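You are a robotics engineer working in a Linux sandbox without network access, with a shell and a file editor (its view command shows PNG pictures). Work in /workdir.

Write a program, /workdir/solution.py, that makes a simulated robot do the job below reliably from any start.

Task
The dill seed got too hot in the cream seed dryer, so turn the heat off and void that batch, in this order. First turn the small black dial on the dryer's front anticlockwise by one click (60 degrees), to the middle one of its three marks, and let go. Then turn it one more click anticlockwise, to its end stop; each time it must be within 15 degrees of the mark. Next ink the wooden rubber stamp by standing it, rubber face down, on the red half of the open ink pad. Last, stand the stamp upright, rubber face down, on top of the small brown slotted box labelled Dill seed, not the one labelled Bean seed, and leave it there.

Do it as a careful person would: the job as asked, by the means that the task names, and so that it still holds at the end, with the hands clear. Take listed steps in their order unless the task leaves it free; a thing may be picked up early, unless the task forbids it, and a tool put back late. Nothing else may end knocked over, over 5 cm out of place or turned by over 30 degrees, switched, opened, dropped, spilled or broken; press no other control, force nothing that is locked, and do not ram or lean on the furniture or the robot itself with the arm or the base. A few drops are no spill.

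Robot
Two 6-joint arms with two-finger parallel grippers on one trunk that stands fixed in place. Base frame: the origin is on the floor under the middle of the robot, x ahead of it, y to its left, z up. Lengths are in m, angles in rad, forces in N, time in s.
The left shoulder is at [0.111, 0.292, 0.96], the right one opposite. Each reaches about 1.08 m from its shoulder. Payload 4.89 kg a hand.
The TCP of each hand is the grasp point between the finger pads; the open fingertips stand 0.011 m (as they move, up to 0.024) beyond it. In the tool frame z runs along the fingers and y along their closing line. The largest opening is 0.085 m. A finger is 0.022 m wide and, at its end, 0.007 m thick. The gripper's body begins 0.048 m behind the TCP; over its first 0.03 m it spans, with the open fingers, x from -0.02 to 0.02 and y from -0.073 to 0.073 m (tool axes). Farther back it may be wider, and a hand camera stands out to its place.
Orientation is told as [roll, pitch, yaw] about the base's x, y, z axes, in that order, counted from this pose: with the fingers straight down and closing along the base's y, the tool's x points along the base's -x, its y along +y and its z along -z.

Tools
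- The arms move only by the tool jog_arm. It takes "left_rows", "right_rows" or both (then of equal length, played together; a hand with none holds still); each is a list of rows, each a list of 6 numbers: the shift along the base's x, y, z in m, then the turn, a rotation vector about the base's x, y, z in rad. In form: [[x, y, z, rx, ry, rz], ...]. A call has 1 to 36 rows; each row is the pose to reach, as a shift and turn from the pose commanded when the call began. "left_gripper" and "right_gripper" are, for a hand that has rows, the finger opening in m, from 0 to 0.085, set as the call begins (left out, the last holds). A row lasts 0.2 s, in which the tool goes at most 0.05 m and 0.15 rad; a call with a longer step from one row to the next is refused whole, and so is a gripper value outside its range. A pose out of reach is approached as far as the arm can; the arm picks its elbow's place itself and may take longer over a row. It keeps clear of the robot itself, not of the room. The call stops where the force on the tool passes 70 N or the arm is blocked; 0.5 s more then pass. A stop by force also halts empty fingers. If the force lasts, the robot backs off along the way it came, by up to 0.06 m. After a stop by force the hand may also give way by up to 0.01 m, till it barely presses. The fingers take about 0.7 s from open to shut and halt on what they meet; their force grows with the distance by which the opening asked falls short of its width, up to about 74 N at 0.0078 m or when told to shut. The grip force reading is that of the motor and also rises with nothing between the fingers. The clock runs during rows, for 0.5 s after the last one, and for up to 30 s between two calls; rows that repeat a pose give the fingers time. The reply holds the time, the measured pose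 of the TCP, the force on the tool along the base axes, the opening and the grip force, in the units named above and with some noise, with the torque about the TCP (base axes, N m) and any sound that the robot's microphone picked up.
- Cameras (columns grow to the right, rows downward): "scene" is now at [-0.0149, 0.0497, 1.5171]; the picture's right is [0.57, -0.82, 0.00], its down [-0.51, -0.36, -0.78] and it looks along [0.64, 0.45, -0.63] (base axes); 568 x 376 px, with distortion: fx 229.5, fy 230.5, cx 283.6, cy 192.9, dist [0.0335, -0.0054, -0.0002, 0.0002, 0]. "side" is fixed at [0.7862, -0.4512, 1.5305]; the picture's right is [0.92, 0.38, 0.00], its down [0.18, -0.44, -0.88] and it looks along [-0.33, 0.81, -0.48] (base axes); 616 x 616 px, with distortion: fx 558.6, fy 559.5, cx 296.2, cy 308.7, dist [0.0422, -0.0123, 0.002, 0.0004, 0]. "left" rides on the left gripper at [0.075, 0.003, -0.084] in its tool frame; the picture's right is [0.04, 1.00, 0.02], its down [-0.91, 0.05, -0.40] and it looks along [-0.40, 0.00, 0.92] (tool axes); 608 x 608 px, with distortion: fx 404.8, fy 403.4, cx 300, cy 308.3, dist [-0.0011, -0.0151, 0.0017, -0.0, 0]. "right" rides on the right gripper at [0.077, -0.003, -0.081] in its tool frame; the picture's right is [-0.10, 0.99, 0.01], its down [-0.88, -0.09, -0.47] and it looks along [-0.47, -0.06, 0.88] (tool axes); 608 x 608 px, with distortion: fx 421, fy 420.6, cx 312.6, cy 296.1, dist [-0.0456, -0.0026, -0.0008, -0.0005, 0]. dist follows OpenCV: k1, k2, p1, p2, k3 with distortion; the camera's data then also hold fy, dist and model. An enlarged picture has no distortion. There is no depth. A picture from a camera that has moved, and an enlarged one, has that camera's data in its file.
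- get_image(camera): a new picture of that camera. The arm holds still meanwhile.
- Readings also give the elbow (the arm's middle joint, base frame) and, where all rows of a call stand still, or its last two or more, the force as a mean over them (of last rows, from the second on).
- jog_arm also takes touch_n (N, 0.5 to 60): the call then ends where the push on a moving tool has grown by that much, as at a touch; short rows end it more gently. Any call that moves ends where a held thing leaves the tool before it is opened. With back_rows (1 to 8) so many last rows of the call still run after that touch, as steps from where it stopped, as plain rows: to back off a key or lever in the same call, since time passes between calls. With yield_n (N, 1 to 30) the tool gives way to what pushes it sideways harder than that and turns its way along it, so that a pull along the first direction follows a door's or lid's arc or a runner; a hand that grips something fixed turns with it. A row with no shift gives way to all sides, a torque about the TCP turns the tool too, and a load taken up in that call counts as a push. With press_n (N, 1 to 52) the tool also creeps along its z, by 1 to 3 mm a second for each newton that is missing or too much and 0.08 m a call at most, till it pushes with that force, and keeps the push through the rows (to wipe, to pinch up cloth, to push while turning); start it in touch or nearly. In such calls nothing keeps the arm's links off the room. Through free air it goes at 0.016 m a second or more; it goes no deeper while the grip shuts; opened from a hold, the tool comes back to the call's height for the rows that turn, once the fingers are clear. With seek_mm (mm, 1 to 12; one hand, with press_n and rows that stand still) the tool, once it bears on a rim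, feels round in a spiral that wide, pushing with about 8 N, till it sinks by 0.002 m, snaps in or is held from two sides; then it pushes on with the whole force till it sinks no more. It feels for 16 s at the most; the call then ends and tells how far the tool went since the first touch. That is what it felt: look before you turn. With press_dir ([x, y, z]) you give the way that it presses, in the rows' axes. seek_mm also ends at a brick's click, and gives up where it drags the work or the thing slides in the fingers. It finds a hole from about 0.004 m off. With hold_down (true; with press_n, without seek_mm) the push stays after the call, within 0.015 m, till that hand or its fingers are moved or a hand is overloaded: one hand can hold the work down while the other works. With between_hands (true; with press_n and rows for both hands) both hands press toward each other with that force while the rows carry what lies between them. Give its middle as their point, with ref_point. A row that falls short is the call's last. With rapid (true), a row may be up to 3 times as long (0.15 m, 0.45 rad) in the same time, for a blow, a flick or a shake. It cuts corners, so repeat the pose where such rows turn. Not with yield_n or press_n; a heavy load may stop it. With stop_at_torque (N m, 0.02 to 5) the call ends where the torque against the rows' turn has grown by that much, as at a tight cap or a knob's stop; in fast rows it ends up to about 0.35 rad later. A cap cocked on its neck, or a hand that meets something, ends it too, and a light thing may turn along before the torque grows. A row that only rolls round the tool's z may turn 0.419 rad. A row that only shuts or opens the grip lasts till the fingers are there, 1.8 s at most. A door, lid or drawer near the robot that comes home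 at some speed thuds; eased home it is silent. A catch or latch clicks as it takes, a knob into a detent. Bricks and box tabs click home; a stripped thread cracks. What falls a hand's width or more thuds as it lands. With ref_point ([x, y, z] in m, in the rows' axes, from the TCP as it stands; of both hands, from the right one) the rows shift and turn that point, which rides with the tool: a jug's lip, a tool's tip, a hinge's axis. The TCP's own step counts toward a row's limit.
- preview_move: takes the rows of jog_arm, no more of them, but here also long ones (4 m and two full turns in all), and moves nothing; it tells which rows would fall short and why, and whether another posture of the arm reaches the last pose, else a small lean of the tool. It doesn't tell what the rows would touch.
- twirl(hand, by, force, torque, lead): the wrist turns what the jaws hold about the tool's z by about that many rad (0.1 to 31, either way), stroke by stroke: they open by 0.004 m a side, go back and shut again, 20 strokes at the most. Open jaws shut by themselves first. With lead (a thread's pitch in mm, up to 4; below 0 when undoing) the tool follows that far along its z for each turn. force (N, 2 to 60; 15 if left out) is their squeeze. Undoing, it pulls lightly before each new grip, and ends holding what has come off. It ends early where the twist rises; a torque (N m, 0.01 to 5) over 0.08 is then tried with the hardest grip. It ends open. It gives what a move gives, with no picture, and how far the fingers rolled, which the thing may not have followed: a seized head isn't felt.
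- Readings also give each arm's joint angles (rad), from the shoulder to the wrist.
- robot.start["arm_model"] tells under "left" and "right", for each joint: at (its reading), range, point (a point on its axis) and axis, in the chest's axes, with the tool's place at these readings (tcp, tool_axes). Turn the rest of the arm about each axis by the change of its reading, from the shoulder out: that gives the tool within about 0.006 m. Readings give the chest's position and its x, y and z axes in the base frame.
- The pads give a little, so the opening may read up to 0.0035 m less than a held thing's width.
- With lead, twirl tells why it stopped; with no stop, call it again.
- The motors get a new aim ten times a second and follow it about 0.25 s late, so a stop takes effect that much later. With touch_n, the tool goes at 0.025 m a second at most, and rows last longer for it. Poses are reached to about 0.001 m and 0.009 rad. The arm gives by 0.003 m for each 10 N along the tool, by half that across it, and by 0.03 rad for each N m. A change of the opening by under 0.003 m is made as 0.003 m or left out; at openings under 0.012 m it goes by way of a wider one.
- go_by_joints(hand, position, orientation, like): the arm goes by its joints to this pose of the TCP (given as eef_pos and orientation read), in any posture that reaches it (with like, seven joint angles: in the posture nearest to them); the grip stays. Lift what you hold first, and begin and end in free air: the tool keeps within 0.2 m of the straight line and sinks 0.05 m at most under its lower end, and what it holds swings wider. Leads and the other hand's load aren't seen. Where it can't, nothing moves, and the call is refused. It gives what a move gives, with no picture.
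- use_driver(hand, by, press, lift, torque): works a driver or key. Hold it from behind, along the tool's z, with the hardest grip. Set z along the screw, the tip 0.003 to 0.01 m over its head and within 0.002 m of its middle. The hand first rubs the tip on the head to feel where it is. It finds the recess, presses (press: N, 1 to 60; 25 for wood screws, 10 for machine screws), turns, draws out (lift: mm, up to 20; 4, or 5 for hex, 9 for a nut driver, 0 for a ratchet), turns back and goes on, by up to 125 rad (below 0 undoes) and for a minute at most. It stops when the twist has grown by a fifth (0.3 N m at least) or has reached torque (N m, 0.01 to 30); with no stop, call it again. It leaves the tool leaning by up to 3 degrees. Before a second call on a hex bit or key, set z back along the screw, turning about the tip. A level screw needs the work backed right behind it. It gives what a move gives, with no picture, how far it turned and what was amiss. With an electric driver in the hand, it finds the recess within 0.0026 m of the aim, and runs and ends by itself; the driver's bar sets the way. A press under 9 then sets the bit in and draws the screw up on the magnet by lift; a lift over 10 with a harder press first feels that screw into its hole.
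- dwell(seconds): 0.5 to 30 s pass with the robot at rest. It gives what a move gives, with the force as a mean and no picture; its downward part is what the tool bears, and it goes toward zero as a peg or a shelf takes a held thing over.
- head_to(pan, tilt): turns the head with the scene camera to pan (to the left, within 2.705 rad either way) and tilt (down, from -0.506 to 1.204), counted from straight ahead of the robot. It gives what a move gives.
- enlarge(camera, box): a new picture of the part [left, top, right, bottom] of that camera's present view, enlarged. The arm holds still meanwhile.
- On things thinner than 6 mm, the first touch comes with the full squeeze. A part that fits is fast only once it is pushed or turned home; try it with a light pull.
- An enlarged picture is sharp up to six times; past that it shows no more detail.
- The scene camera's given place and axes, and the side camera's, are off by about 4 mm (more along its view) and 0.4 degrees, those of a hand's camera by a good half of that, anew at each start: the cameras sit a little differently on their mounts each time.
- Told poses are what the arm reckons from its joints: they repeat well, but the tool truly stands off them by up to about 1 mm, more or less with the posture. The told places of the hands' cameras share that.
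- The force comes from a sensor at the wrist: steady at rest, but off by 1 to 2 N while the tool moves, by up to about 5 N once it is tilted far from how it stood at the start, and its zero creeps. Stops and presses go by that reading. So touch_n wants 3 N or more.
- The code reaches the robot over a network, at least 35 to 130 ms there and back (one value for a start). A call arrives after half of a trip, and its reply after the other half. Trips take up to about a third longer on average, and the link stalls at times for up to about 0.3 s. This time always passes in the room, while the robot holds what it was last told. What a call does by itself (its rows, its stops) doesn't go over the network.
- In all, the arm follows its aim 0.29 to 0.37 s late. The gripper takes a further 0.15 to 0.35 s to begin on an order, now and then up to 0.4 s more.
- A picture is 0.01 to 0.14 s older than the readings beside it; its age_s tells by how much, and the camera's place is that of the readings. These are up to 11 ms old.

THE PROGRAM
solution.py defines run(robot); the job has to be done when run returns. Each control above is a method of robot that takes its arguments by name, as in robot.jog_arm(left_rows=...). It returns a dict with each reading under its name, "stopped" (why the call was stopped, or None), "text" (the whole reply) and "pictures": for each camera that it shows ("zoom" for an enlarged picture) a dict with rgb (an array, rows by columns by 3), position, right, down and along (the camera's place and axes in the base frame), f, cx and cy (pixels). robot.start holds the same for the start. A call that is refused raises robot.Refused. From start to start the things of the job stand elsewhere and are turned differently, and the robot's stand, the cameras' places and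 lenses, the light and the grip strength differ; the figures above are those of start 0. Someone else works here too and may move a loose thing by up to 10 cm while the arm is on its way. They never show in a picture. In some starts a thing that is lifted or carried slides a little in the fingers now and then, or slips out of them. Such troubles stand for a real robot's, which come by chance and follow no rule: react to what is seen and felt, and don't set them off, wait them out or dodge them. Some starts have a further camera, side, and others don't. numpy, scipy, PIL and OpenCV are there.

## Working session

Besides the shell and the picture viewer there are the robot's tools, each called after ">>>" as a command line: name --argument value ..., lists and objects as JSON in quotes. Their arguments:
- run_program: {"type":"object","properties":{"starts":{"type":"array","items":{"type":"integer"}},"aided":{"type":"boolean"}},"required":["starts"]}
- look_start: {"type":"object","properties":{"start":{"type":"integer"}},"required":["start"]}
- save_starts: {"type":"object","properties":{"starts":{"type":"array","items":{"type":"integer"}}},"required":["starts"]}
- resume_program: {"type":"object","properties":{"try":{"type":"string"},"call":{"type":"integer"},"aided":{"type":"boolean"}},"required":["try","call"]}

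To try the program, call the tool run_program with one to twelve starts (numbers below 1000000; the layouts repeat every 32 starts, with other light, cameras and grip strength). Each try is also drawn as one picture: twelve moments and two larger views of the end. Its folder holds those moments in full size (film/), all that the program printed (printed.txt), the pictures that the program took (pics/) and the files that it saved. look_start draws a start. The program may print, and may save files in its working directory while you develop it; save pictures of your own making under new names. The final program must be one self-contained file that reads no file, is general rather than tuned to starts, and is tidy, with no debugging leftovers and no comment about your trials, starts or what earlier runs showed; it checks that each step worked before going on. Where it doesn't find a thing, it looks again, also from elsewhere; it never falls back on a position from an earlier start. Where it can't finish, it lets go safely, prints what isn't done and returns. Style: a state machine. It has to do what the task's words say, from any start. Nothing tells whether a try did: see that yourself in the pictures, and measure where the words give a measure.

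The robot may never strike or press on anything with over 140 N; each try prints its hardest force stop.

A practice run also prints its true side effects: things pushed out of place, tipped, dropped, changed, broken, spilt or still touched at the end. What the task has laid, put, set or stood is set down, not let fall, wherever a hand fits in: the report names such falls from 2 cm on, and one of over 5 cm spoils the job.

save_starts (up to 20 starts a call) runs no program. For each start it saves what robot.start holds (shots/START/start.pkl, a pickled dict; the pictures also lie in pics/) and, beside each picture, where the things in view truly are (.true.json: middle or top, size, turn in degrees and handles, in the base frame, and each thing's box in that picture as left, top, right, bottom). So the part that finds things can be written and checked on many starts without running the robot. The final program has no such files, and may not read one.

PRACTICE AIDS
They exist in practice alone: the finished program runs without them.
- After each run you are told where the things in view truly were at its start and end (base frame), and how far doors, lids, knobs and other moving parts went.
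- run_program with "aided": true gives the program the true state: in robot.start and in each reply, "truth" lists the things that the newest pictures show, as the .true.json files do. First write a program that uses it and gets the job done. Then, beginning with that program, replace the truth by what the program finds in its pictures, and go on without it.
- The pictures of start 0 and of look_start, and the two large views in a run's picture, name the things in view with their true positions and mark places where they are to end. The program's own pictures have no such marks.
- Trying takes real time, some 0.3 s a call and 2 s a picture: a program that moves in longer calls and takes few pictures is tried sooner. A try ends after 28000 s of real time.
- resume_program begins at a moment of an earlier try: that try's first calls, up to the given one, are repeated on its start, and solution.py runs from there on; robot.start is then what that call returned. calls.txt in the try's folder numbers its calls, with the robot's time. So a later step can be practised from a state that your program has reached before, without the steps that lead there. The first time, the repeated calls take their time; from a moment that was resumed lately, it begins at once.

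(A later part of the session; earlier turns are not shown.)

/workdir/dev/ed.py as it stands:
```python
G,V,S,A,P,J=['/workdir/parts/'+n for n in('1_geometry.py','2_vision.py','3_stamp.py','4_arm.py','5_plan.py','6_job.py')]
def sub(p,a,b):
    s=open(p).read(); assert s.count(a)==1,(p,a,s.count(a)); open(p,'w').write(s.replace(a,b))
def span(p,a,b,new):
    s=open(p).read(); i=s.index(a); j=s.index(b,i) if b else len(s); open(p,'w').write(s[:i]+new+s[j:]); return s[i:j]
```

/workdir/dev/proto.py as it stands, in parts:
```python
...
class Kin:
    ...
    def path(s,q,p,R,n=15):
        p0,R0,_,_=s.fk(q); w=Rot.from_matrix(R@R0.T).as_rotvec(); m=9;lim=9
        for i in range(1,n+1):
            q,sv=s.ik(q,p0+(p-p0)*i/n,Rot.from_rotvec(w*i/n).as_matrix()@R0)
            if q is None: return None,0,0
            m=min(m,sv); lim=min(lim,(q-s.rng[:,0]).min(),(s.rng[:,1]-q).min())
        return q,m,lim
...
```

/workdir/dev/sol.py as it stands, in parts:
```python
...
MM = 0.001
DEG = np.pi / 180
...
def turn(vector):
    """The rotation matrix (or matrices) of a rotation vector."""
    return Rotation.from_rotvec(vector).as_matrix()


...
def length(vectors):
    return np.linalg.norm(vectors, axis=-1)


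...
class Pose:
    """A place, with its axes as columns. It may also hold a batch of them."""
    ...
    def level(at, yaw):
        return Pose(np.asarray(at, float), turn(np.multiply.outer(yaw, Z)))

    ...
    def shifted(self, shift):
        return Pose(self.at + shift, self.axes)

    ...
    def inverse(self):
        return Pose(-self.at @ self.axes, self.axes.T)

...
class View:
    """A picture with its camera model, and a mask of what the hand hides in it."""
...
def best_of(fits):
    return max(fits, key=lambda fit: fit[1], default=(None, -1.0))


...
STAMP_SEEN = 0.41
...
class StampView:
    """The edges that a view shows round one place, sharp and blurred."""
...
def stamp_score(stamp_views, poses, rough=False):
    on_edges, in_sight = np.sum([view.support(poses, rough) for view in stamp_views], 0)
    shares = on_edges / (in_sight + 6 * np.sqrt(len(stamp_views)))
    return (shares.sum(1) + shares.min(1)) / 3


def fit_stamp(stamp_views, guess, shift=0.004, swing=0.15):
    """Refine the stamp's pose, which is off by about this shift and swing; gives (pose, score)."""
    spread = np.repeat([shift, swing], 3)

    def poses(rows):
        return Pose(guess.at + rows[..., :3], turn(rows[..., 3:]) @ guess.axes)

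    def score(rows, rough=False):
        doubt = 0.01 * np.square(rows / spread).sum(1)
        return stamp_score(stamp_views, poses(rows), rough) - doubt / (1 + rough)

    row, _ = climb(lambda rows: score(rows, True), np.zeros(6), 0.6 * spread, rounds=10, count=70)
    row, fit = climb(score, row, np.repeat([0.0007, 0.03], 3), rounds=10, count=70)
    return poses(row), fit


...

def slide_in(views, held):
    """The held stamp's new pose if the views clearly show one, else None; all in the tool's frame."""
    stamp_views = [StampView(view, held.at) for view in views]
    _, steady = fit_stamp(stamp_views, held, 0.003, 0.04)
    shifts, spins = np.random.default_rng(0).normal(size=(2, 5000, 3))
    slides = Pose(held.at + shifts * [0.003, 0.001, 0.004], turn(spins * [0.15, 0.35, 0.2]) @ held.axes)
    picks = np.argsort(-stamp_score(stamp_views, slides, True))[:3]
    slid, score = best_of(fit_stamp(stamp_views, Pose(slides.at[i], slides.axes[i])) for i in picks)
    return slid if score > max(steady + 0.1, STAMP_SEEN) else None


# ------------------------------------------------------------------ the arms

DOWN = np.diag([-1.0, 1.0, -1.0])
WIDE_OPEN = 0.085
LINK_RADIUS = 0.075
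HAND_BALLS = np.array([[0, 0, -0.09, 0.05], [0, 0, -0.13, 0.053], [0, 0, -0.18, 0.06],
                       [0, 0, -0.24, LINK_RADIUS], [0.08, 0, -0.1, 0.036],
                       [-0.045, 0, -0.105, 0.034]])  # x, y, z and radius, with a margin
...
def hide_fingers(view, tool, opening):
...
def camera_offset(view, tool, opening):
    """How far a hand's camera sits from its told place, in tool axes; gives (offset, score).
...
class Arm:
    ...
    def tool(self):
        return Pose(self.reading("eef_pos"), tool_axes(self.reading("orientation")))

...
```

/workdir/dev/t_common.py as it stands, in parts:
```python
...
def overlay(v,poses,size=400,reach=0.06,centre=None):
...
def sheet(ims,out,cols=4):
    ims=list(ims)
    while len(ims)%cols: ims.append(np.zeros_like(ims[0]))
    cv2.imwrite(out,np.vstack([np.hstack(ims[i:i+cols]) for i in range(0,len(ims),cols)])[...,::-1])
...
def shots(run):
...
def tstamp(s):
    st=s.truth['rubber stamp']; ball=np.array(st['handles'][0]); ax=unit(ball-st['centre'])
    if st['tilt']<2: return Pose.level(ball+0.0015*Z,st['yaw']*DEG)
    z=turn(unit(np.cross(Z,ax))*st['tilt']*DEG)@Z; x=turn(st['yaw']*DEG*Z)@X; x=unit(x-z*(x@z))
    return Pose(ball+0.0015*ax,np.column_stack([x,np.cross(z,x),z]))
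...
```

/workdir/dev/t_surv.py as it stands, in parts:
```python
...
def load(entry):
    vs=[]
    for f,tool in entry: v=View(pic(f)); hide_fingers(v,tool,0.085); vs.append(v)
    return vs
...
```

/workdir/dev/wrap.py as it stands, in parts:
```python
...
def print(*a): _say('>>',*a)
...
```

View /tmp/a.png

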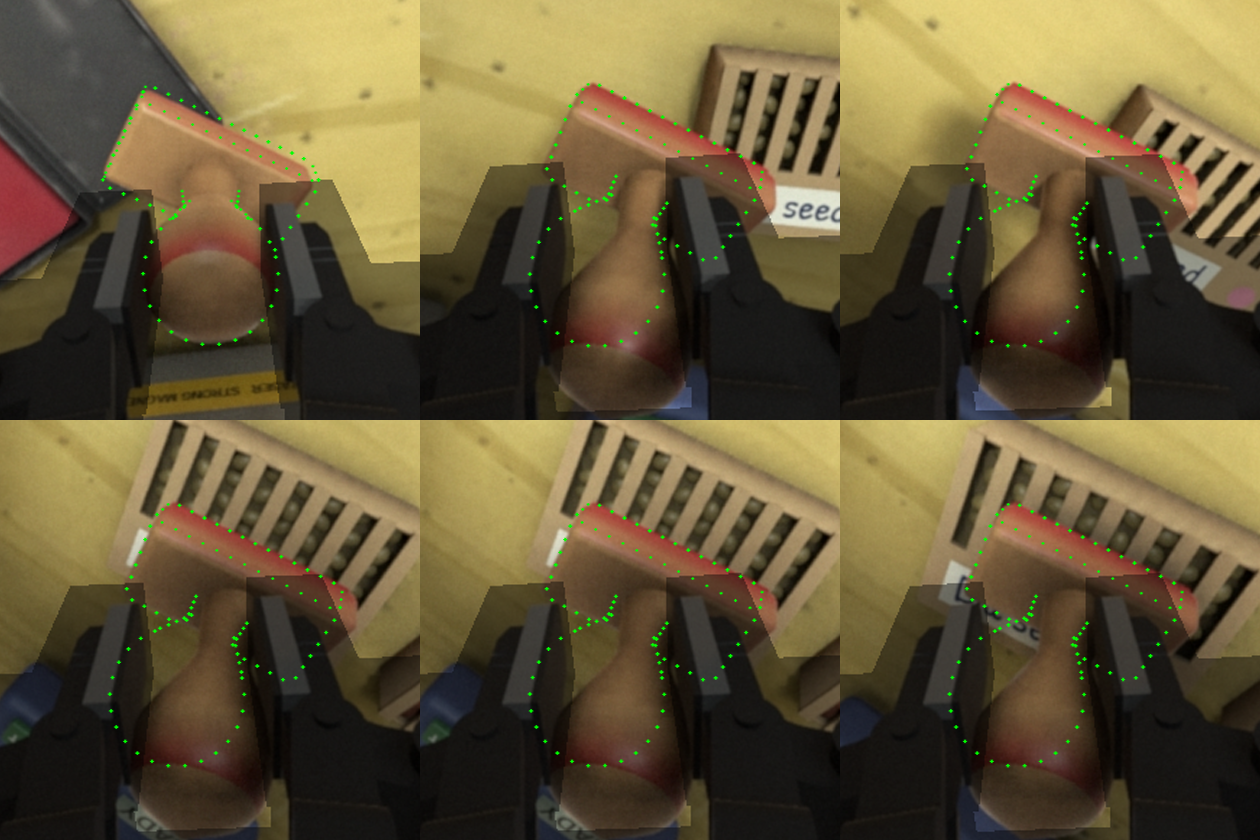

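```bash
cd /workdir; ls runs | tr '\n' ' '; echo; grep -l SLID runs/*/trace.txt; grep -l "slid in\|slipped" runs/*/printed.txt; grep -H SLID runs/*/trace.txt | cut -c1-150; cat dev/t_slide.py
```

```text
002_start14 002_start2 003_start14 003_start16 003_start5 004_start0 004_start1 004_start2 004_start3 004_start4 004_start6 004_start7 004_start8 004_start9 005_start0 005_start4 005_start5 006_start1 006_start11 006_start34 006_start35 006_start38 006_start39 006_start40 006_start41 006_start42 006_start44 006_start45 006_start46 007_start1 007_start10 007_start15 007_start17 007_start18 007_start19 007_start38 007_start44 008_start32 008_start36 008_start37 008_start47 008_start48 008_start49 009_start105 009_start17 009_start33 009_start4 009_start47 009_start48 009_start68 009_start71 009_start77 009_start83 010_start48 010_start66 010_start69 010_start71 010_start72 010_start76 011_start64 011_start67 011_start70 011_start74 011_start78 011_start79 012_start20 012_start21 012_start22 012_start23 012_start24 012_start25 012_start26 012_start27 012_start28 012_start29 012_start30 012_start31 014_start109 014_start43 014_start52 014_start54 014_start57 014_start60 014_start65 014_start80 014_start81 014_start84 015_start43 016_start109 016_start52 016_start54 016_start60 016_start80 016_start81 017_start107 017_start112 017_start113 017_start116 017_start124 017_start148 017_start59 017_start84 017_start91 017_start97 
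runs/005_start0/trace.txt
runs/005_start4/trace.txt
runs/006_start1/trace.txt
runs/006_start35/trace.txt
runs/007_start1/trace.txt
runs/008_start47/trace.txt
runs/009_start71/trace.txt
runs/011_start64/trace.txt
runs/017_start107/trace.txt
runs/011_start64/printed.txt
runs/011_start67/printed.txt
runs/011_start70/printed.txt
runs/011_start74/printed.txt
runs/011_start79/printed.txt
runs/017_start107/printed.txt
runs/005_start0/trace.txt:    track_stamp #53 ('SLID', 'err [1.8, -0.4, -0.7] tilt 5/6 dyaw -1') 0.8s
runs/005_start0/trace.txt:    track_stamp #75 ('SLID', 'err [1.6, -1.5, -2.0] tilt 10/4 dyaw -1') 0.7s
runs/005_start4/trace.txt:    track_stamp #76 ('SLID', 'err [1.4, -0.8, -2.3] tilt 7/3 dyaw -0') 0.8s
runs/006_start1/trace.txt:    track_stamp #73 ('SLID', 'err [0.4, -0.6, -1.1] tilt 7/7 dyaw 0') 0.8s
runs/006_start35/trace.txt:    track_stamp #50 ('SLID', 'err [4.1, -0.6, -6.2] tilt 12/9 dyaw 0') 0.8s
runs/007_start1/trace.txt:    track_stamp #72 ('SLID', 'at [0.68, -0.074, 0.97] tilt 6 yaw 127') 0.8s
runs/007_start1/trace.txt:    track_stamp #98 ('SLID', 'err [4.9, 2.0, -3.4] tilt 5/4 dyaw 0') 0.9s
runs/007_start1/trace.txt:    track_stamp #136 ('SLID', 'err [10.8, 6.1, -12.8] tilt 5/3 dyaw -1') 0.8s
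runs/008_start47/trace.txt:    track_stamp #52 ('SLID', 'err [-13.5, 6.8, -12.8] tilt 31/13 dyaw -2') 0.9s
runs/009_start71/trace.txt:    track_stamp #77 ('SLID', 'at [0.74, -0.063, 0.945] tilt 59 yaw 89') 0.7s
runs/009_start71/trace.txt:    track_stamp #80 ('SLID', 'at [0.736, -0.065, 0.958] tilt 9 yaw -92') 0.8s
runs/009_start71/trace.txt:    track_stamp #83 ('SLID', 'at [0.738, -0.063, 0.93] tilt 14 yaw -100') 0.7s
runs/009_start71/trace.txt:    track_stamp #88 ('SLID', 'at [0.739, -0.062, 0.932] tilt 8 yaw -100') 0.7s
runs/009_start71/trace.txt:    track_stamp #90 ('SLID', 'at [0.736, -0.066, 0.966] tilt 7 yaw -95') 0.8s
runs/009_start71/trace.txt:    track_stamp #94 ('SLID', 'at [0.735, -0.065, 0.934] tilt 17 yaw 48') 0.8s
runs/009_start71/trace.txt:    track_stamp #96 ('SLID', 'at [0.736, -0.064, 0.974] tilt 20 yaw 79') 0.8s
runs/009_start71/trace.txt:    track_stamp #100 ('SLID', 'at [0.73, -0.06, 0.935] tilt 6 yaw -101') 0.7s
runs/009_start71/trace.txt:    track_stamp #105 ('SLID', 'at [0.741, -0.063, 0.931] tilt 4 yaw -105') 0.7s
runs/009_start71/trace.txt:    track_stamp #162 ('SLID', 'at [0.734, -0.063, 0.968] tilt 8 yaw -113') 0.7s
runs/011_start64/trace.txt:    slide_in #85 ('SLID', 'err [4.8, 6.1, -3.9] tilt 21/23 dyaw -0') 0.7s
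runs/011_start64/trace.txt:    slide_in #87 ('SLID', 'err [7.0, 3.2, -3.6] tilt 22/23 dyaw -1') 1.5s
runs/011_start64/trace.txt:    slide_in #89 ('SLID', 'err [2.7, 7.2, -3.8] tilt 21/23 dyaw -1') 2.2s
runs/011_start64/trace.txt:    slide_in #110 ('SLID', 'err [-1.3, -1.1, -1.0] tilt 6/5 dyaw -0') 0.8s
runs/011_start64/trace.txt:    slide_in #112 ('SLID', 'err [-0.1, 0.2, -2.7] tilt 7/5 dyaw -3') 1.4s
runs/011_start64/trace.txt:    slide_in #114 ('SLID', 'err [-0.5, -0.3, -2.4] tilt 7/5 dyaw -2') 2.5s
runs/017_start107/trace.txt:    slide_in #93 ('SLID', 'at [0.698, -0.12, 0.984] tilt 18 yaw 87') 0.8s
runs/017_start107/trace.txt:    slide_in #95 ('SLID', 'at [0.698, -0.124, 0.98] tilt 18 yaw 65') 1.6s
runs/017_start107/trace.txt:    slide_in #97 ('SLID', 'at [0.699, -0.115, 0.976] tilt 18 yaw 111') 2.2s
from t_common import *
def test(run,cal,grip,st,groups):
    S=shots(run); s=S[cal]; off,_=camera_offset(View(s.pic),s.tool,s.opening)
    def vw(s):
        v=View(s.pic); v.camera=v.camera.shifted(s.tool.axes@off); hide_fingers(v,s.tool,s.opening); v.camera=s.tool.inverse()@v.camera; return v
    held=S[grip].tool.inverse()@(st or tstamp(S[grip])); held.at[1]=0
    d=lambda p:(p.at*1000,turn_between(held.axes,p.axes)/DEG)
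    for g in groups:
        p=slide_in([vw(S[i]) for i in g],held)
        print(run,g,*(d(p) if p else['steady']),'| true',*(d(S[g[-1]].tool.inverse()@tstamp(S[g[-1]])) if st is None else['-']))
test('009_start71',65,69,Pose.level([0.811,-0.215,0.933],83*DEG),[[72],[74],[77],[80],[83],[77,80],[83,74],[77,80,83]])
test('008_start47',45,49,None,[[52],[54],[54,58],[54,58,62]])
test('007_start1',65,69,Pose.level([0.685,-0.185,0.942],106*DEG),[[72],[78],[100],[100,104],[128]])
t=time.time()
test('011_start70',78,82,None,[[86],[90],[86,90]])
test('011_start64',78,82,None,[[85],[85,87,89]])
print(time.time()-t)
```

```bash
cd /workdir/dev; cat > t_slides_all.py <<'E'
from t_common import *
import os
for run in sorted(glob.glob('/workdir/runs/0*')):
    if not os.path.exists(run+'/log.pkl') or run.split('/')[-1][:3] in('002','003','004','014','015','016'): continue
    log=pickle.load(open(run+'/log.pkl','rb'))
    ev=[];prev={}
    for i,(n,k,r,state) in enumerate(log):
        for h in('left','right'):
            if h+'_opening' in r:
                o,f=r[h+'_opening'],r[h+'_finger_force']
                if h in prev and prev[h][1]>20 and prev[h][0]>0.022 and (k is None or h+'_gripper' not in k) and abs(o-prev[h][0])>0.0003: ev.append((i,prev[h],(o,f)))
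                prev[h]=(o,f)
    S=shots(run); tr=[];last=None
    for i,s in S.items():
        if s.tool and 0.022<s.opening<0.036 and s.r[s.cam+'_finger_force']>15 and 'rubber stamp' in s.now:
            p=s.tool.inverse()@tstamp(s)
            if last is None or length(p.at-last.at)>0.002 or length(p.axes[:,2]-last.axes[:,2])>0.04:
                if length(p.at-[0,0,.009])>0.003 or p.axes[2,2]<0.997: tr.append((i,(p.at*1000).round(1).tolist(),(p.axes[:2,2]/DEG).round().tolist()))
            last=p
    if ev or tr: print(run.split('/')[-1],ev,tr)
E
OMP_NUM_THREADS=1 python3 t_slides_all.py 2>&1 | cut -c1-420
```

```text
005_start0 [(50, (0.0313, 58.4), (0.031, 61.9))] [(51, [1.1, -1.1, 3.9], [0.0, -6.0]), (71, [-0.4, -0.8, 5.4], [0.0, 0.0]), (75, [-0.1, 0.0, 4.3], [3.0, 3.0]), (78, [-0.9, 0.7, 3.6], [0.0, 5.0])]
005_start4 [] [(49, [0.7, -0.4, 7.1], [-0.0, 0.0]), (71, [0.6, -0.3, 6.2], [0.0, -3.0])]
005_start5 [] [(51, [-0.2, -0.2, 6.2], [-2.0, 2.0]), (53, [-0.5, -0.0, 6.3], [0.0, 3.0]), (71, [1.0, 0.5, 7.3], [0.0, -0.0])]
006_start1 [(50, (0.0308, 59.1), (0.0312, 59.4)), (53, (0.0312, 59.3), (0.0308, 59.5))] [(73, [-0.8, 0.2, 4.2], [-16.0, -7.0]), (98, [0.3, 0.1, 5.7], [-15.0, -0.0])]
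006_start11 [(72, (0.0312, 72.5), (0.0307, 71.3))] [(53, [2.2, -0.4, 5.8], [0.0, -0.0]), (73, [1.5, -0.7, 6.3], [-0.0, -3.0]), (77, [1.2, 0.5, 5.8], [-2.0, -2.0])]
006_start34 [] [(50, [3.3, 0.7, 5.7], [0.0, -0.0]), (70, [-0.5, -0.2, 7.4], [0.0, 0.0])]
006_start35 [(49, (0.0312, 74.4), (0.0308, 85.0))] [(50, [0.3, -1.8, 4.0], [-2.0, -9.0]), (70, [-1.1, -1.6, 7.5], [-0.0, 0.0])]
006_start38 [(73, (0.0304, 76.9), (0.0307, 77.0))] [(50, [-0.5, -0.0, 1.5], [-0.0, 0.0]), (70, [-1.1, 0.5, 4.7], [0.0, -0.0])]
006_start39 [] [(51, [3.1, -0.3, 8.0], [0.0, 0.0])]
006_start40 [] [(50, [2.7, -0.2, 8.1], [-0.0, 0.0])]
006_start41 [(54, (0.0311, 45.5), (0.0307, 45.6))] [(74, [-0.2, -0.1, 7.5], [-0.0, 0.0])]
006_start42 [(72, (0.0311, 36.7), (0.0304, 36.7)), (73, (0.0304, 36.7), (0.0308, 36.6))] [(51, [-0.3, 0.1, 5.7], [0.0, 0.0])]
006_start44 [] [(68, [0.4, -0.2, 4.8], [-0.0, 0.0])]
006_start45 [(68, (0.0312, 43.8), (0.0307, 43.6)), (70, (0.0307, 43.6), (0.0312, 44.5)), (72, (0.0312, 44.5), (0.0307, 44.0)), (73, (0.0307, 44.0), (0.0312, 44.2))] [(51, [0.8, 0.5, 5.8], [0.0, 0.0]), (69, [-0.6, 0.7, 7.1], [0.0, -0.0])]
006_start46 [] [(51, [-1.6, 0.4, 2.1], [0.0, 0.0])]
007_start1 [(55, (0.0312, 59.8), (0.0308, 59.0)), (56, (0.0308, 59.0), (0.0312, 59.7)), (71, (0.0312, 65.6), (0.0308, 67.2)), (105, (0.0308, 67.9), (0.0304, 69.0)), (127, (0.0304, 68.4), (0.03, 69.4))] [(76, [1.3, 0.5, 4.4], [-15.0, 4.0]), (94, [0.8, 0.3, 4.1], [-16.0, 9.0]), (128, [-1.1, 0.4, 4.8], [-17.0, 14.0])]
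007_start10 [(54, (0.0307, 78.1), (0.0304, 78.0))] [(52, [-3.1, -0.0, 3.6], [0.0, 0.0]), (70, [0.8, -0.7, 5.2], [0.0, 0.0])]
007_start15 [] [(126, [1.0, -0.1, 7.4], [0.0, -0.0]), (146, [2.7, -0.7, 7.2], [0.0, 0.0])]
007_start17 [(71, (0.0299, 51.9), (0.0304, 52.1)), (73, (0.0304, 52.1), (0.0299, 52.3)), (75, (0.0299, 52.3), (0.0304, 52.2)), (85, (0.0304, 51.8), (0.0308, 52.8)), (89, (0.0308, 51.6), (0.0304, 52.4)), (91, (0.0304, 52.4), (0.0308, 51.8)), (93, (0.0308, 51.8), (0.0299, 52.3)), (95, (0.0299, 52.3), (0.0304, 51.8)), (97, (0.0304, 51.8), (0.0299, 52.6)), (101, (0.0299, 51.9), (0.0304, 51.9)), (103, (0.0304, 51.9), (0.0
007_start18 [(58, (0.0308, 74.6), (0.0304, 74.8))] [(54, [-0.4, -0.1, 3.6], [0.0, 0.0])]
007_start19 [] [(52, [0.9, -0.0, 5.2], [0.0, -0.0])]
007_start38 [(71, (0.0307, 77.5), (0.0304, 77.4)), (73, (0.0304, 77.4), (0.0307, 77.5)), (78, (0.0307, 77.3), (0.0304, 77.0))] [(52, [-0.1, 0.3, 2.5], [0.0, -0.0]), (72, [-1.2, -0.1, 6.5], [0.0, -0.0])]
007_start44 [] [(52, [0.5, 0.1, 5.1], [0.0, 0.0])]
008_start36 [] [(52, [-0.7, -0.9, 2.6], [0.0, 0.0])]
008_start47 [(51, (0.0311, 62.6), (0.0295, 54.9))] [(52, [-2.7, -0.9, -7.9], [-0.0, -13.0]), (60, [-2.8, -1.2, -7.9], [2.0, -13.0]), (64, [-3.2, -1.1, -7.6], [4.0, -14.0]), (102, [-3.1, -0.1, 2.6], [0.0, -0.0])]
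008_start49 [] [(52, [0.2, -0.0, 4.8], [0.0, -0.0])]
009_start71 [(56, (0.0312, 43.8), (0.0308, 43.3)), (86, (0.0312, 44.1), (0.0308, 44.3)), (89, (0.0308, 44.7), (0.0312, 44.3)), (91, (0.0312, 44.3), (0.0308, 44.5)), (97, (0.0308, 43.5), (0.0296, 41.2))] []
010_start48 [(99, (0.0313, 46.6), (0.0308, 46.8)), (108, (0.0308, 47.1), (0.0313, 46.2))] [(72, [-0.2, 0.3, 6.8], [-0.0, 0.0])]
010_start66 [(85, (0.0308, 67.3), (0.0304, 67.3)), (92, (0.0304, 67.1), (0.0308, 66.7)), (99, (0.0308, 68.0), (0.0299, 67.3)), (102, (0.0299, 67.3), (0.0304, 66.8)), (103, (0.0304, 66.8), (0.0308, 66.8))] [(60, [0.9, -0.5, 6.8], [0.0, -0.0]), (65, [1.0, 0.6, 7.5], [-0.0, -0.0])]
010_start69 [(68, (0.0312, 47.3), (0.0308, 47.5))] [(60, [-0.8, -0.5, 7.3], [0.0, 0.0])]
010_start71 [] [(66, [-1.0, 0.3, 5.0], [-1.0, 2.0]), (71, [-0.6, 0.8, 5.2], [0.0, 2.0])]
010_start72 [(85, (0.0299, 45.7), (0.0309, 46.0)), (89, (0.0309, 46.0), (0.0299, 46.1)), (92, (0.0299, 46.1), (0.0303, 45.7)), (93, (0.0303, 45.7), (0.0299, 45.8))] [(60, [0.2, 0.0, 6.9], [0.0, -0.0])]
010_start76 [] [(60, [1.2, -0.0, 7.6], [0.0, -0.0])]
011_start64 [(109, (0.0312, 49.7), (0.0308, 52.5))] [(85, [-1.4, -0.1, 12.7], [-23.0, -2.0]), (110, [1.1, 0.1, 3.4], [0.0, 5.0])]
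011_start67 [] [(88, [-2.5, -1.1, 14.5], [-51.0, 0.0]), (90, [-2.1, -0.2, 13.0], [-50.0, 5.0]), (108, [0.2, -0.8, 10.3], [0.0, -0.0]), (127, [-0.9, -0.3, 7.7], [0.0, 0.0])]
011_start70 [(84, (0.0312, 76.2), (0.0296, 75.7)), (91, (0.0296, 75.5), (0.0203, 0.0))] [(86, [2.2, 0.9, -6.9], [-6.0, 15.0]), (120, [-0.3, 0.4, 7.1], [-0.0, -0.0]), (143, [0.2, -0.3, 6.6], [1.0, -4.0])]
011_start74 [(150, (0.0304, 32.1), (0.0311, 32.5)), (152, (0.0311, 32.5), (0.0304, 32.4)), (155, (0.0304, 32.4), (0.0311, 31.7)), (156, (0.0311, 31.7), (0.0304, 31.9))] [(114, [2.5, -0.2, 21.9], [55.0, -0.0]), (132, [0.2, -0.8, 8.2], [0.0, 0.0])]
011_start78 [(72, (0.0304, 74.3), (0.0307, 90.7))] [(52, [-0.4, -0.5, 7.6], [-0.0, 0.0]), (73, [0.5, -0.4, 7.2], [1.0, 4.0])]
011_start79 [] [(100, [-3.0, -0.3, 13.4], [-51.0, -3.0]), (103, [-2.9, 0.7, 13.0], [-50.0, 1.0]), (118, [0.3, -0.5, 8.3], [0.0, -0.0]), (126, [1.1, 0.3, 6.5], [0.0, 5.0])]
017_start107 [(92, (0.0313, 44.8), (0.0295, 51.5))] []
017_start113 [(93, (0.0308, 71.5), (0.0304, 71.4)), (94, (0.0304, 71.4), (0.0308, 71.3))] []
017_start124 [(67, (0.0313, 50.3), (0.0309, 50.8)), (69, (0.0309, 50.8), (0.0313, 50.8))] []
017_start59 [(67, (0.0305, 63.8), (0.03, 63.2)), (70, (0.03, 63.2), (0.0305, 63.1)), (71, (0.0305, 63.1), (0.0308, 63.4))] []
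017_start84 [(75, (0.0313, 38.5), (0.0302, 38.3))] []
```

```bash
cd /workdir; grep -n "#8[0-9]\|#9[0-9]\|Setback\|stop\|heard" runs/011_start70/trace.txt | cut -c1-170 | head -40; cd dev; cat > t_slide2.py <<'E'
from t_common import *
import re,sol
def case(run,cal,grip,st):
    S=shots(run); s=S[cal]; off,sc=camera_offset(View(s.pic),s.tool,s.opening)
    def vw(i):
        s=S[i]; v=View(s.pic); v.camera=v.camera.shifted(s.tool.axes@off); hide_fingers(v,s.tool,s.opening); v.camera=s.tool.inverse()@v.camera; return v
    held=S[grip].tool.inverse()@(st or tstamp(S[grip])); held.at[1]=0
    return S,vw,held
CASES=[('017_start107',84,88,Pose.level([0.709,-0.346,0.945],30*DEG),[[91],[93],[93,95],[93,95,97],[99],[100],[103]]),
('009_start71',65,69,Pose.level([0.811,-0.215,0.933],83*DEG),[[72],[74],[77],[80],[83],[77,80],[83,74],[77,80,83]]),
('008_start47',45,49,None,[[52],[54],[54,58],[54,58,62]]),
('007_start1',65,69,Pose.level([0.685,-0.185,0.942],106*DEG),[[72],[78],[100],[100,104],[128]]),
('011_start70',78,82,None,[[86],[90],[86,90]]),
('011_start64',78,82,None,[[85],[85,87,89]])]
if __name__=='__main__':
  ims=[]
  for run,cal,grip,st,groups in CASES:
    S,vw,held=case(run,cal,grip,st)
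    d=lambda p:(p.at*1000,p.axes[:2,2]/DEG)
    print(run,'held',*d(held))
    for g in groups:
        t=time.time(); p=slide_in([vw(i) for i in g],held); s=S[g[-1]]
        print('   ',g,*(d(p) if p else['steady']),'| true',*(d(s.tool.inverse()@tstamp(s)) if 'rubber stamp' in s.now else['-']),f'{time.time()-t:.1f}s',getattr(sol,'DBG',''))
        if g is groups[-1] or len(g)==3: ims.append(overlay(vw(g[-1]),[p or held],330))
  sheet(ims,'/tmp/a.png',4)
E
OMP_NUM_THREADS=1 python3 t_slide2.py
```

```text
11:    heard: click
16:    heard: click
19:>> Done: turn the dial to its end stop.
35:   stop: stopped in row 6 (right hand): the force on the tool changed by as much as was asked; the 
37:>> Setback in CARRY_STAMP: the stamp has slipped out of the fingers
51:    stamp_in_place #80 (True, 0.66, 'err [1.7, 2.2, 0.2] tilt 88/89 dyaw -1')
52:    stamp_in_place #82 (True, 0.66, 'err [1.5, 1.7, 1.3] tilt 87/89 dyaw -2')
53:CARRY_STAMP #83 right t 214.2 op 0.0312 76.2 F [ 0.   0.1 -1.5]
54:CHECK_LOAD #85 right t 223.6 op 0.0296 76.3 F [ 3.  -1.9 -1. ]
55:    slide_in #86 ('steady', 'err [-17.2, 1.3, -11.8] tilt 0/67 dyaw -7') 0.8s
56:FIND_TARGET #86 right t 223.6 op 0.0296 76.3 F [ 3.  -1.9 -1. ]
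57:STAND_STAMP #86 right t 223.6 op 0.0296 76.3 F [ 3.  -1.9 -1. ]
58:    find_tops #90 ('pad', []) 1.3s
59:    spot_target #90 (False, -0.0, [14, 21, -1])
60:>> Setback in STAND_STAMP: the stamp didn't come to rest on the top
61:RECOVER #90 right t 235.2 op 0.0296 75.5 F [ 2.4 -1.7 -0.9]
62:WITHDRAW #90 right t 235.2 op 0.0296 75.5 F [ 2.4 -1.7 -0.9]
63:   stop: stopped in row 20 (right hand): the held thing left the tool; the commanded pose is now th
64:SURVEY_BENCH #95 right t 249.8 op 0.0851 0.0 F [ 0.9 -0.3  0.3]
84:   stop: stopped in row 25 (right hand): the force on the tool changed by as much as was asked; the
109:   stop: stopped in row 13 (right hand): the force on the tool changed by as much as was asked; the
017_start107 held [0.1 0.  8.5] [ 0.  -0.2]
    [91] steady | true - 0.8s 
    [93] [-8.7 -5.3  3.6] [ -1.9 -16.9] | true - 0.8s 
    [93, 95] [-9.1 -5.3  6.9] [ -1.3 -17. ] | true - 1.4s 
    [93, 95, 97] [-9.6 -5.4 10.3] [ -0.3 -16.9] | true - 2.2s 
    [99] steady | true - 0.8s 
    [100] steady | true - 0.8s 
    [103] steady | true - 0.7s 
009_start71 held [0.2 0.  9.1] [0.  0.2]
    [72] steady | true - 0.7s 
    [74] steady | true - 0.7s 
    [77] steady | true - 0.7s 
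    [80] steady | true - 0.8s 
    [83] steady | true - 0.7s 
    [77, 80] [-3.   0.5 13.6] [ 6.4 -1. ] | true - 1.4s 
    [83, 74] steady | true - 1.4s 
    [77, 80, 83] steady | true - 2.2s 
008_start47 held [-2.1  0.   1.8] [ 0.  -0.2]
    [52] [-2.2  0.5 -5.3] [  2.9 -13.2] | true [-2.7 -0.9 -7.9] [ -0.1 -13.1] 0.7s 
    [54] [-0.9  0.3 -7.1] [  3.1 -13.2] | true [-2.7 -0.3 -7.6] [ -0.3 -13.2] 0.7s 
    [54, 58] [-1.   0.4 -7.1] [  3.1 -13.1] | true [-2.4 -0.6 -7.6] [ -0.9 -13.4] 1.4s 
    [54, 58, 62] [-1.6  0.4 -6.7] [  3.2 -13.1] | true [-3.  -0.1 -7.6] [  0.7 -12. ] 2.1s 
007_start1 held [1.4 0.  6.2] [-14.8   0. ]
    [72] steady | true - 0.7s 
    [78] [-1.1  0.8  9.8] [-16.2   6.4] | true [1.2 1.3 5. ] [-15.3   5.8] 0.8s 
    [100] [-3.8 -0.3 16.2] [-12.6  10. ] | true [0.7 0.2 4.1] [-15.2   8.7] 0.7s 
    [100, 104] [-1.2  0.2  9.8] [-13.  10.] | true [1.2 0.5 4.5] [-16.1  10.3] 1.4s 
    [128] [-3.1 -0.5 10.9] [-17.4  13.6] | true [-1.1  0.4  4.8] [-16.9  14. ] 0.7s 
011_start70 held [ 2.3  0.  12.1] [50.4 -1.7]
    [86] [10.9 -1.1 18.7] [24.2 10.7] | true [ 2.2  0.9 -6.9] [-6.3 14.8] 0.7s 
    [90] steady | true [ 2.6  1.  -6.8] [-6.3 14.7] 0.7s 
    [86, 90] steady | true [ 2.6  1.  -6.8] [-6.3 14.7] 1.4s 
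011_start64 held [-1.7  0.  11.7] [-50.   -2.2]
    [85] [-5.2 -0.  20.7] [-24.6  -0.2] | true [-1.4 -0.1 12.7] [-23.3  -1.8] 0.7s 
    [85, 87, 89] [-4.4 -0.2 19.6] [-23.7  -0.6] | true [-1.6  0.7 13. ] [-22.4  -0.7] 2.1s 
```

```bash
cd /workdir/dev; cp -r ../parts parts_run017; python3 - <<'E'
from ed import *
sub(S,'''    spread = np.repeat([shift, swing], 3)
''','''    spread = np.append(shift * np.ones(3), [swing] * 3)
''')
span(S,'def slide_in(','',
'''def slide_in(views, held):
    """The held stamp's new pose if the views clearly show one, else None; all in the tool's frame.

    The ball may move along the pads, but it stays midway between them.
    """
    stamp_views = [StampView(view, held.at) for view in views]
    _, steady = fit_stamp(stamp_views, held, 0.003, 0.04)
    random, count = np.random.default_rng(0), 12000
    slides = Pose(random.uniform([-0.007, -0.001, -0.01], [0.007, 0.001, 0.018], (count, 3)),
                  turn(random.normal(0, [0.17, 0.35, 0.2], (count, 3))) @ held.axes)
    picks = np.argsort(-stamp_score(stamp_views, slides, True))[:6]
    fits = [fit_stamp(stamp_views, Pose(slides.at[i], slides.axes[i]), (0.003, 0.0007, 0.003)) for i in picks]
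    slid, score = best_of(fits)
    global DBG; DBG=(round(float(steady),2),[(round(float(s),2),round(p.at[2]*1000)) for p,s in fits])
    return slid if score > max(steady + 0.1, STAMP_SEEN) else None


''')
E
OMP_NUM_THREADS=1 python3 t_slide2.py
```

```text
017_start107 held [0.1 0.  8.5] [ 0.  -0.2]
    [91] steady | true - 1.7s (0.61, [(0.63, 7), (0.59, 7), (0.61, 7), (0.61, 7), (0.44, 9), (0.62, 7)])
    [93] [-7.9  1.2 -7.5] [-1.9 -9.6] | true - 1.8s (0.22, [(0.42, -9), (0.48, -8), (0.44, -8), (0.41, -9), (0.44, -8), (0.46, -7)])
    [93, 95] [-7.6  1.2 -8. ] [-1.5 -9.7] | true - 3.4s (0.22, [(0.44, -10), (0.52, -8), (0.42, -8), (0.48, -9), (0.47, -7), (0.5, -9)])
    [93, 95, 97] [-7.8  1.1 -8.2] [-2.1 -9.3] | true - 4.7s (0.25, [(0.46, -9), (0.52, -8), (0.46, -9), (0.51, -9), (0.46, -8), (0.49, -6)])
    [99] [-5.5  0.1 -8.7] [  6.2 -10.8] | true - 1.9s (0.17, [(0.39, -7), (0.41, -8), (0.4, -8), (0.39, -8), (0.4, -8), (0.41, -9)])
    [100] [-7.7  0.5 -7.4] [ 7.1 -3.7] | true - 1.6s (0.18, [(0.41, -8), (0.4, -7), (0.41, -7), (0.43, -7), (0.41, -8), (0.42, -8)])
    [103] [-9.9  0.4 -5.8] [ -5.  -12.7] | true - 1.5s (0.22, [(0.47, -6), (0.45, -7), (0.46, -7), (0.46, -6), (0.41, -9), (0.46, -6)])
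009_start71 held [0.2 0.  9.1] [0.  0.2]
    [72] steady | true - 1.5s (0.49, [(0.48, 11), (0.49, 10), (0.51, 8), (0.52, 7), (0.45, 13), (0.51, 6)])
    [74] steady | true - 1.5s (0.56, [(0.59, 9), (0.58, 9), (0.54, 7), (0.54, 7), (0.54, 9), (0.51, 6)])
    [77] steady | true - 1.4s (0.51, [(0.57, 13), (0.5, -2), (0.56, 11), (0.51, 9), (0.52, 7), (0.51, 1)])
    [80] steady | true - 1.6s (0.52, [(0.5, 17), (0.51, 17), (0.49, 16), (0.54, 8), (0.5, 18), (0.49, 16)])
    [83] steady | true - 1.6s (0.52, [(0.52, 9), (0.52, 8), (0.49, 9), (0.52, 19), (0.51, 8), (0.53, 20)])
    [77, 80] [-1.6 -0.5  8.1] [10.8 -1.9] | true - 3.0s (0.37, [(0.49, 8), (0.44, 7), (0.46, 16), (0.45, 9), (0.47, 8), (0.46, 9)])
    [83, 74] steady | true - 2.9s (0.49, [(0.55, 7), (0.53, 9), (0.55, 7), (0.52, 6), (0.53, 7), (0.48, 9)])
    [77, 80, 83] steady | true - 4.4s (0.44, [(0.5, 8), (0.52, 8), (0.48, 10), (0.54, 6), (0.48, 9), (0.49, 16)])
008_start47 held [-2.1  0.   1.8] [ 0.  -0.2]
    [52] [-1.9  0.5 -5.4] [  2.9 -13.3] | true [-2.7 -0.9 -7.9] [ -0.1 -13.1] 1.4s (0.38, [(0.56, -3), (0.49, -6), (0.56, -5), (0.49, -4), (0.55, -3), (0.56, -5)])
    [54] [-1.4  0.2 -6.8] [  2.4 -13.4] | true [-2.7 -0.3 -7.6] [ -0.3 -13.2] 1.4s (0.45, [(0.57, -4), (0.69, -6), (0.57, -5), (0.56, -2), (0.71, -7), (0.58, -4)])
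    [54, 58] [-1.1  0.5 -7. ] [  3.1 -13.1] | true [-2.4 -0.6 -7.6] [ -0.9 -13.4] 2.9s (0.44, [(0.7, -6), (0.71, -7), (0.72, -7), (0.7, -6), (0.7, -7), (0.7, -6)])
    [54, 58, 62] [-1.6  0.4 -6.7] [  3.2 -13.1] | true [-3.  -0.1 -7.6] [  0.7 -12. ] 4.6s (0.43, [(0.69, -6), (0.69, -6), (0.69, -7), (0.69, -6), (0.56, -6), (0.68, -6)])
007_start1 held [1.4 0.  6.2] [-14.8   0. ]
    [72] steady | true - 1.6s (0.53, [(0.62, 12), (0.6, 13), (0.6, 13), (0.61, 9), (0.62, 10), (0.6, 9)])
    [78] steady | true [1.2 1.3 5. ] [-15.3   5.8] 1.7s (0.43, [(0.51, 18), (0.52, 12), (0.47, 16), (0.47, 10), (0.51, 17), (0.48, 10)])
    [100] [-4.6 -0.7 18.4] [-12.3   9.9] | true [0.7 0.2 4.1] [-15.2   8.7] 1.7s (0.31, [(0.53, 18), (0.53, 18), (0.51, 17), (0.49, 16), (0.5, 16), (0.52, 20)])
    [100, 104] [-4.4 -0.7 18. ] [-12.2   9.9] | true [1.2 0.5 4.5] [-16.1  10.3] 3.2s (0.36, [(0.54, 18), (0.54, 18), (0.54, 11), (0.52, 10), (0.51, 11), (0.52, 19)])
    [128] [-4.7 -0.5 12.5] [-19.4  13.8] | true [-1.1  0.4  4.8] [-16.9  14. ] 1.6s (0.3, [(0.53, 11), (0.53, 13), (0.51, 10), (0.46, 3), (0.52, 12), (0.48, 8)])
011_start70 held [ 2.3  0.  12.1] [50.4 -1.7]
    [86] [ 1.2  0.6 -2.9] [-5.9 15.1] | true [ 2.2  0.9 -6.9] [-6.3 14.8] 1.6s (0.23, [(0.48, 12), (0.48, 10), (0.57, -3), (0.37, 9), (0.43, 7), (0.37, 10)])
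    [90] [-5.1 -0.5 10.4] [ 4.6 11.5] | true [ 2.6  1.  -6.8] [-6.3 14.7] 1.4s (0.24, [(0.48, 13), (0.49, 10), (0.45, 6), (0.38, 9), (0.47, 5), (0.38, 8)])
    [86, 90] [-5.  -0.2  9.5] [ 3.3 11. ] | true [ 2.6  1.  -6.8] [-6.3 14.7] 3.0s (0.25, [(0.51, 13), (0.53, 9), (0.48, 6), (0.4, 9), (0.5, 6), (0.33, 15)])
011_start64 held [-1.7  0.  11.7] [-50.   -2.2]
    [85] [-5.1  0.3 20.5] [-24.7   0. ] | true [-1.4 -0.1 12.7] [-23.3  -1.8] 1.5s (0.21, [(0.5, 20), (0.48, 18), (0.47, 18), (0.5, 19), (0.53, 20), (0.52, 20)])
    [85, 87, 89] [-4.8  0.2 19.9] [-24.1  -0.1] | true [-1.6  0.7 13. ] [-22.4  -0.7] 4.4s (0.23, [(0.53, 19), (0.51, 18), (0.5, 17), (0.55, 20), (0.55, 19), (0.53, 19)])
```

View /tmp/a.png

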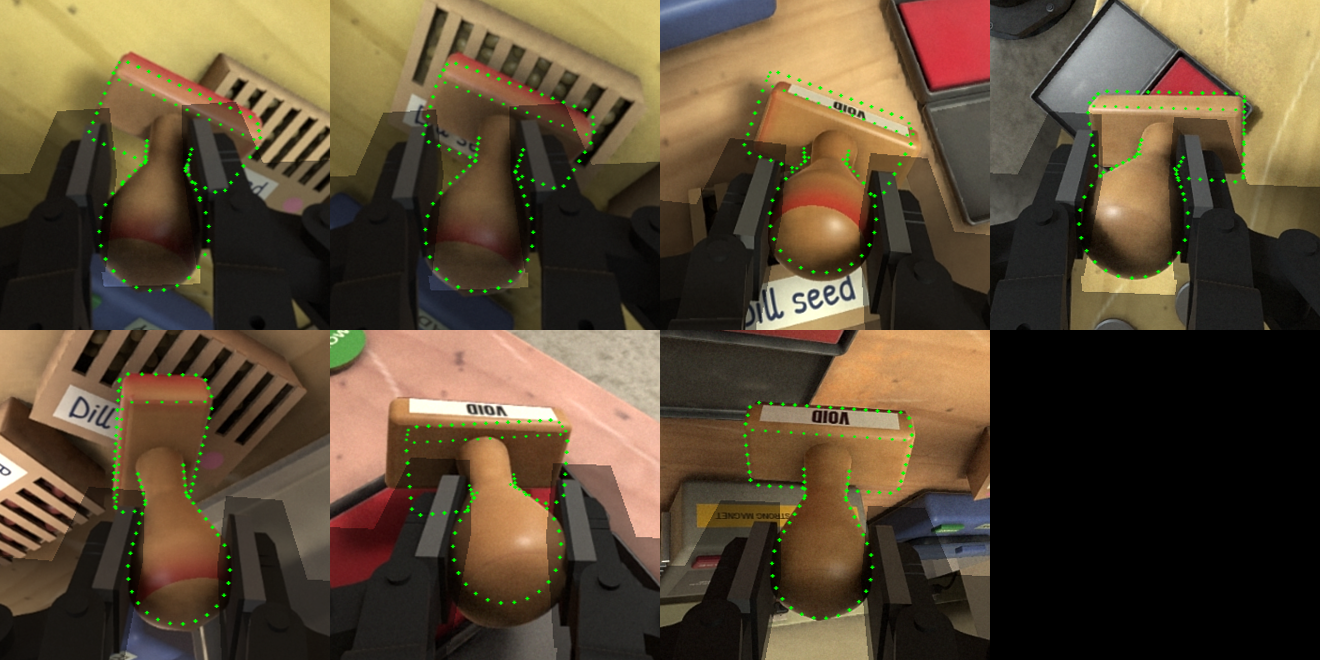

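```bash
cd /workdir/dev; python3 - <<'E'
from ed import *
span(S,'def slide_in(','',
'''def slide_in(views, held):
    """The held stamp's new pose if the views clearly show one, else None; all in the tool's frame.

    The stamp may swing, and its ball move along the pads, but that stays midway between them.
    """
    stamp_views = [StampView(view, held.at) for view in views]
    _, steady = fit_stamp(stamp_views, held, 0.003, 0.04)
    random, fits = np.random.default_rng(0), []
    for swing in (0.15, 0.3, 0.45, 0.7) * 2:
        balls = random.uniform([-7 * MM, -MM, -10 * MM], [7 * MM, MM, 10 * MM], (4000, 3))
        axes = turn(random.normal(0, [0.2, swing, 0.15], balls.shape)) @ held.axes
        pick = stamp_score(stamp_views, Pose(balls, axes), True).argmax()
        fits.append(fit_stamp(stamp_views, Pose(balls[pick], axes[pick]), (3 * MM, 0.7 * MM, 3 * MM)))
    slid, score = best_of(fits)
    global DBG; DBG=(round(float(steady),2),[(round(float(s),2),round(p.at[2]*1000)) for p,s in fits])
    return slid if score > max(steady + 0.1, STAMP_SEEN) else None


''')
E
OMP_NUM_THREADS=1 python3 t_slide2.py
```

```text
017_start107 held [0.1 0.  8.5] [ 0.  -0.2]
    [91] steady | true - 2.8s (0.61, [(0.62, 7), (0.49, 9), (0.61, 7), (0.61, 7), (0.62, 7), (0.62, 7), (0.52, 9), (0.43, 7)])
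    [93] [-8.   1.1 -7.5] [-2.  -9.7] | true - 2.9s (0.22, [(0.47, -7), (0.44, -8), (0.45, -7), (0.47, -9), (0.43, -7), (0.45, -9), (0.45, -7), (0.43, -7)])
    [93, 95] [-7.5  0.4 -9.1] [ -1.8 -10.7] | true - 5.9s (0.22, [(0.51, -10), (0.47, -9), (0.43, -8), (0.51, -9), (0.46, -9), (0.41, -9), (0.48, -9), (0.43, -8)])
    [93, 95, 97] [-7.1  1.2 -8.8] [-1.6 -9.8] | true - 8.6s (0.25, [(0.54, -9), (0.47, -9), (0.46, -9), (0.52, -9), (0.47, -8), (0.49, -9), (0.49, -8), (0.47, -9)])
    [99] [-9.1  0.5 -6.8] [ -3.  -11.6] | true - 3.0s (0.17, [(0.4, -8), (0.41, -8), (0.39, -8), (0.44, -7), (0.4, -7), (0.4, -7), (0.41, -7), (0.4, -8)])
    [100] [-7.6  0.5 -7.6] [ 7.1 -3.6] | true - 2.9s (0.18, [(0.41, -9), (0.41, -7), (0.39, -7), (0.41, -8), (0.43, -8), (0.42, -7), (0.42, -7), (0.41, -9)])
    [103] [-9.9  0.3 -6.2] [ -5.3 -12.5] | true - 2.7s (0.22, [(0.45, -8), (0.44, -8), (0.43, -8), (0.45, -7), (0.45, -7), (0.43, -8), (0.44, -8), (0.46, -6)])
009_start71 held [0.2 0.  9.1] [0.  0.2]
    [72] steady | true - 2.7s (0.49, [(0.53, 8), (0.51, 9), (0.53, 8), (0.49, 9), (0.52, 8), (0.52, 8), (0.53, 8), (0.51, 8)])
    [74] steady | true - 2.9s (0.56, [(0.51, 8), (0.52, 9), (0.57, 8), (0.5, 8), (0.56, 5), (0.57, 9), (0.56, 9), (0.57, 8)])
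    [77] steady | true - 3.0s (0.51, [(0.56, 11), (0.49, 11), (0.48, 3), (0.46, -5), (0.53, 8), (0.55, 4), (0.5, 1), (0.51, 7)])
    [80] steady | true - 2.9s (0.52, [(0.56, 7), (0.56, 7), (0.54, 9), (0.55, 6), (0.56, 7), (0.56, 7), (0.53, 8), (0.56, 6)])
    [83] steady | true - 2.8s (0.52, [(0.5, 8), (0.57, 7), (0.51, 9), (0.5, 7), (0.52, 8), (0.51, 8), (0.51, 8), (0.52, 6)])
    [77, 80] [ 0.6 -1.   5.9] [12.9 -7.8] | true - 5.7s (0.37, [(0.5, 6), (0.5, 8), (0.5, 7), (0.5, 6), (0.48, 8), (0.44, 7), (0.49, 8), (0.49, 8)])
    [83, 74] steady | true - 5.7s (0.49, [(0.54, 7), (0.52, 8), (0.55, 8), (0.45, 7), (0.52, 8), (0.54, 8), (0.51, 10), (0.45, 4)])
    [77, 80, 83] steady | true - 8.5s (0.44, [(0.53, 6), (0.52, 8), (0.51, 8), (0.53, 6), (0.52, 8), (0.45, 7), (0.52, 8), (0.5, 7)])
008_start47 held [-2.1  0.   1.8] [ 0.  -0.2]
    [52] [-3.1  0.3 -4.6] [  1.9 -13.5] | true [-2.7 -0.9 -7.9] [ -0.1 -13.1] 2.7s (0.38, [(0.55, -4), (0.55, -5), (0.56, -5), (0.54, -3), (0.55, -4), (0.55, -5), (0.55, -6), (0.56, -5)])
    [54] [-1.6  0.3 -6.6] [  2.2 -13.3] | true [-2.7 -0.3 -7.6] [ -0.3 -13.2] 2.8s (0.45, [(0.71, -7), (0.69, -6), (0.7, -6), (0.58, -4), (0.69, -6), (0.58, -3), (0.58, -3), (0.69, -6)])
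    [54, 58] [-1.1  0.4 -7. ] [  3.1 -13. ] | true [-2.4 -0.6 -7.6] [ -0.9 -13.4] 5.4s (0.44, [(0.72, -7), (0.7, -6), (0.71, -6), (0.72, -7), (0.71, -6), (0.71, -6), (0.72, -7), (0.7, -6)])
    [54, 58, 62] [-2.6  0.1 -5.9] [  2.3 -13.5] | true [-3.  -0.1 -7.6] [  0.7 -12. ] 8.2s (0.43, [(0.69, -6), (0.68, -6), (0.69, -6), (0.69, -6), (0.68, -6), (0.69, -6), (0.65, -6), (0.69, -6)])
007_start1 held [1.4 0.  6.2] [-14.8   0. ]
    [72] steady | true - 2.8s (0.53, [(0.58, 6), (0.59, 6), (0.59, 8), (0.59, 7), (0.59, 8), (0.62, 10), (0.58, 6), (0.56, 6)])
    [78] steady | true [1.2 1.3 5. ] [-15.3   5.8] 2.8s (0.43, [(0.49, 10), (0.52, 10), (0.47, 9), (0.41, 6), (0.45, 9), (0.49, 9), (0.53, 10), (0.43, 8)])
    [100] [3.4 0.  4.9] [-6.5  8.9] | true [0.7 0.2 4.1] [-15.2   8.7] 3.0s (0.31, [(0.46, 9), (0.46, 9), (0.46, 4), (0.45, 6), (0.47, 5), (0.45, 5), (0.47, 5), (0.46, 6)])
    [100, 104] [-0.6  0.1  9.1] [-12.6   9.9] | true [1.2 0.5 4.5] [-16.1  10.3] 5.7s (0.36, [(0.51, 9), (0.51, 8), (0.48, 3), (0.51, 9), (0.5, 5), (0.48, 7), (0.5, 5), (0.51, 8)])
    [128] [-2.4 -0.3  9.7] [-17.1  13.7] | true [-1.1  0.4  4.8] [-16.9  14. ] 3.0s (0.3, [(0.52, 10), (0.52, 10), (0.47, 11), (0.48, 9), (0.47, 4), (0.46, 9), (0.48, 9), (0.46, 6)])
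011_start70 held [ 2.3  0.  12.1] [50.4 -1.7]
    [86] [ 5.7 -0.3 -6.8] [ 6.3 12.1] | true [ 2.2  0.9 -6.9] [-6.3 14.8] 2.9s (0.23, [(0.43, -4), (0.43, -5), (0.51, -7), (0.5, -8), (0.37, 7), (0.37, 10), (0.45, -3), (0.46, 9)])
    [90] [ 4.7  0.3 -5.7] [ 2.8 13.6] | true [ 2.6  1.  -6.8] [-6.3 14.7] 2.8s (0.24, [(0.36, 9), (0.39, 8), (0.51, -6), (0.48, 5), (0.38, 9), (0.37, 9), (0.48, 9), (0.48, 8)])
    [86, 90] [ 5.9  0.6 -6.7] [ 3.7 14. ] | true [ 2.6  1.  -6.8] [-6.3 14.7] 5.6s (0.25, [(0.41, 7), (0.41, 8), (0.55, -7), (0.56, -7), (0.4, 7), (0.47, -5), (0.49, -3), (0.51, 8)])
011_start64 held [-1.7  0.  11.7] [-50.   -2.2]
    [85] steady | true [-1.4 -0.1 12.7] [-23.3  -1.8] 2.8s (0.21, [(0.29, 2), (0.3, 12), (0.3, 12), (0.36, 12), (0.26, 10), (0.33, 9), (0.39, 10), (0.4, 10)])
    [85, 87, 89] [-1.3  0.1 16.2] [-20.3  -0.3] | true [-1.6  0.7 13. ] [-22.4  -0.7] 8.7s (0.23, [(0.21, 11), (0.3, 10), (0.46, 16), (0.45, 13), (0.23, 9), (0.3, 10), (0.43, 13), (0.36, 11)])
```

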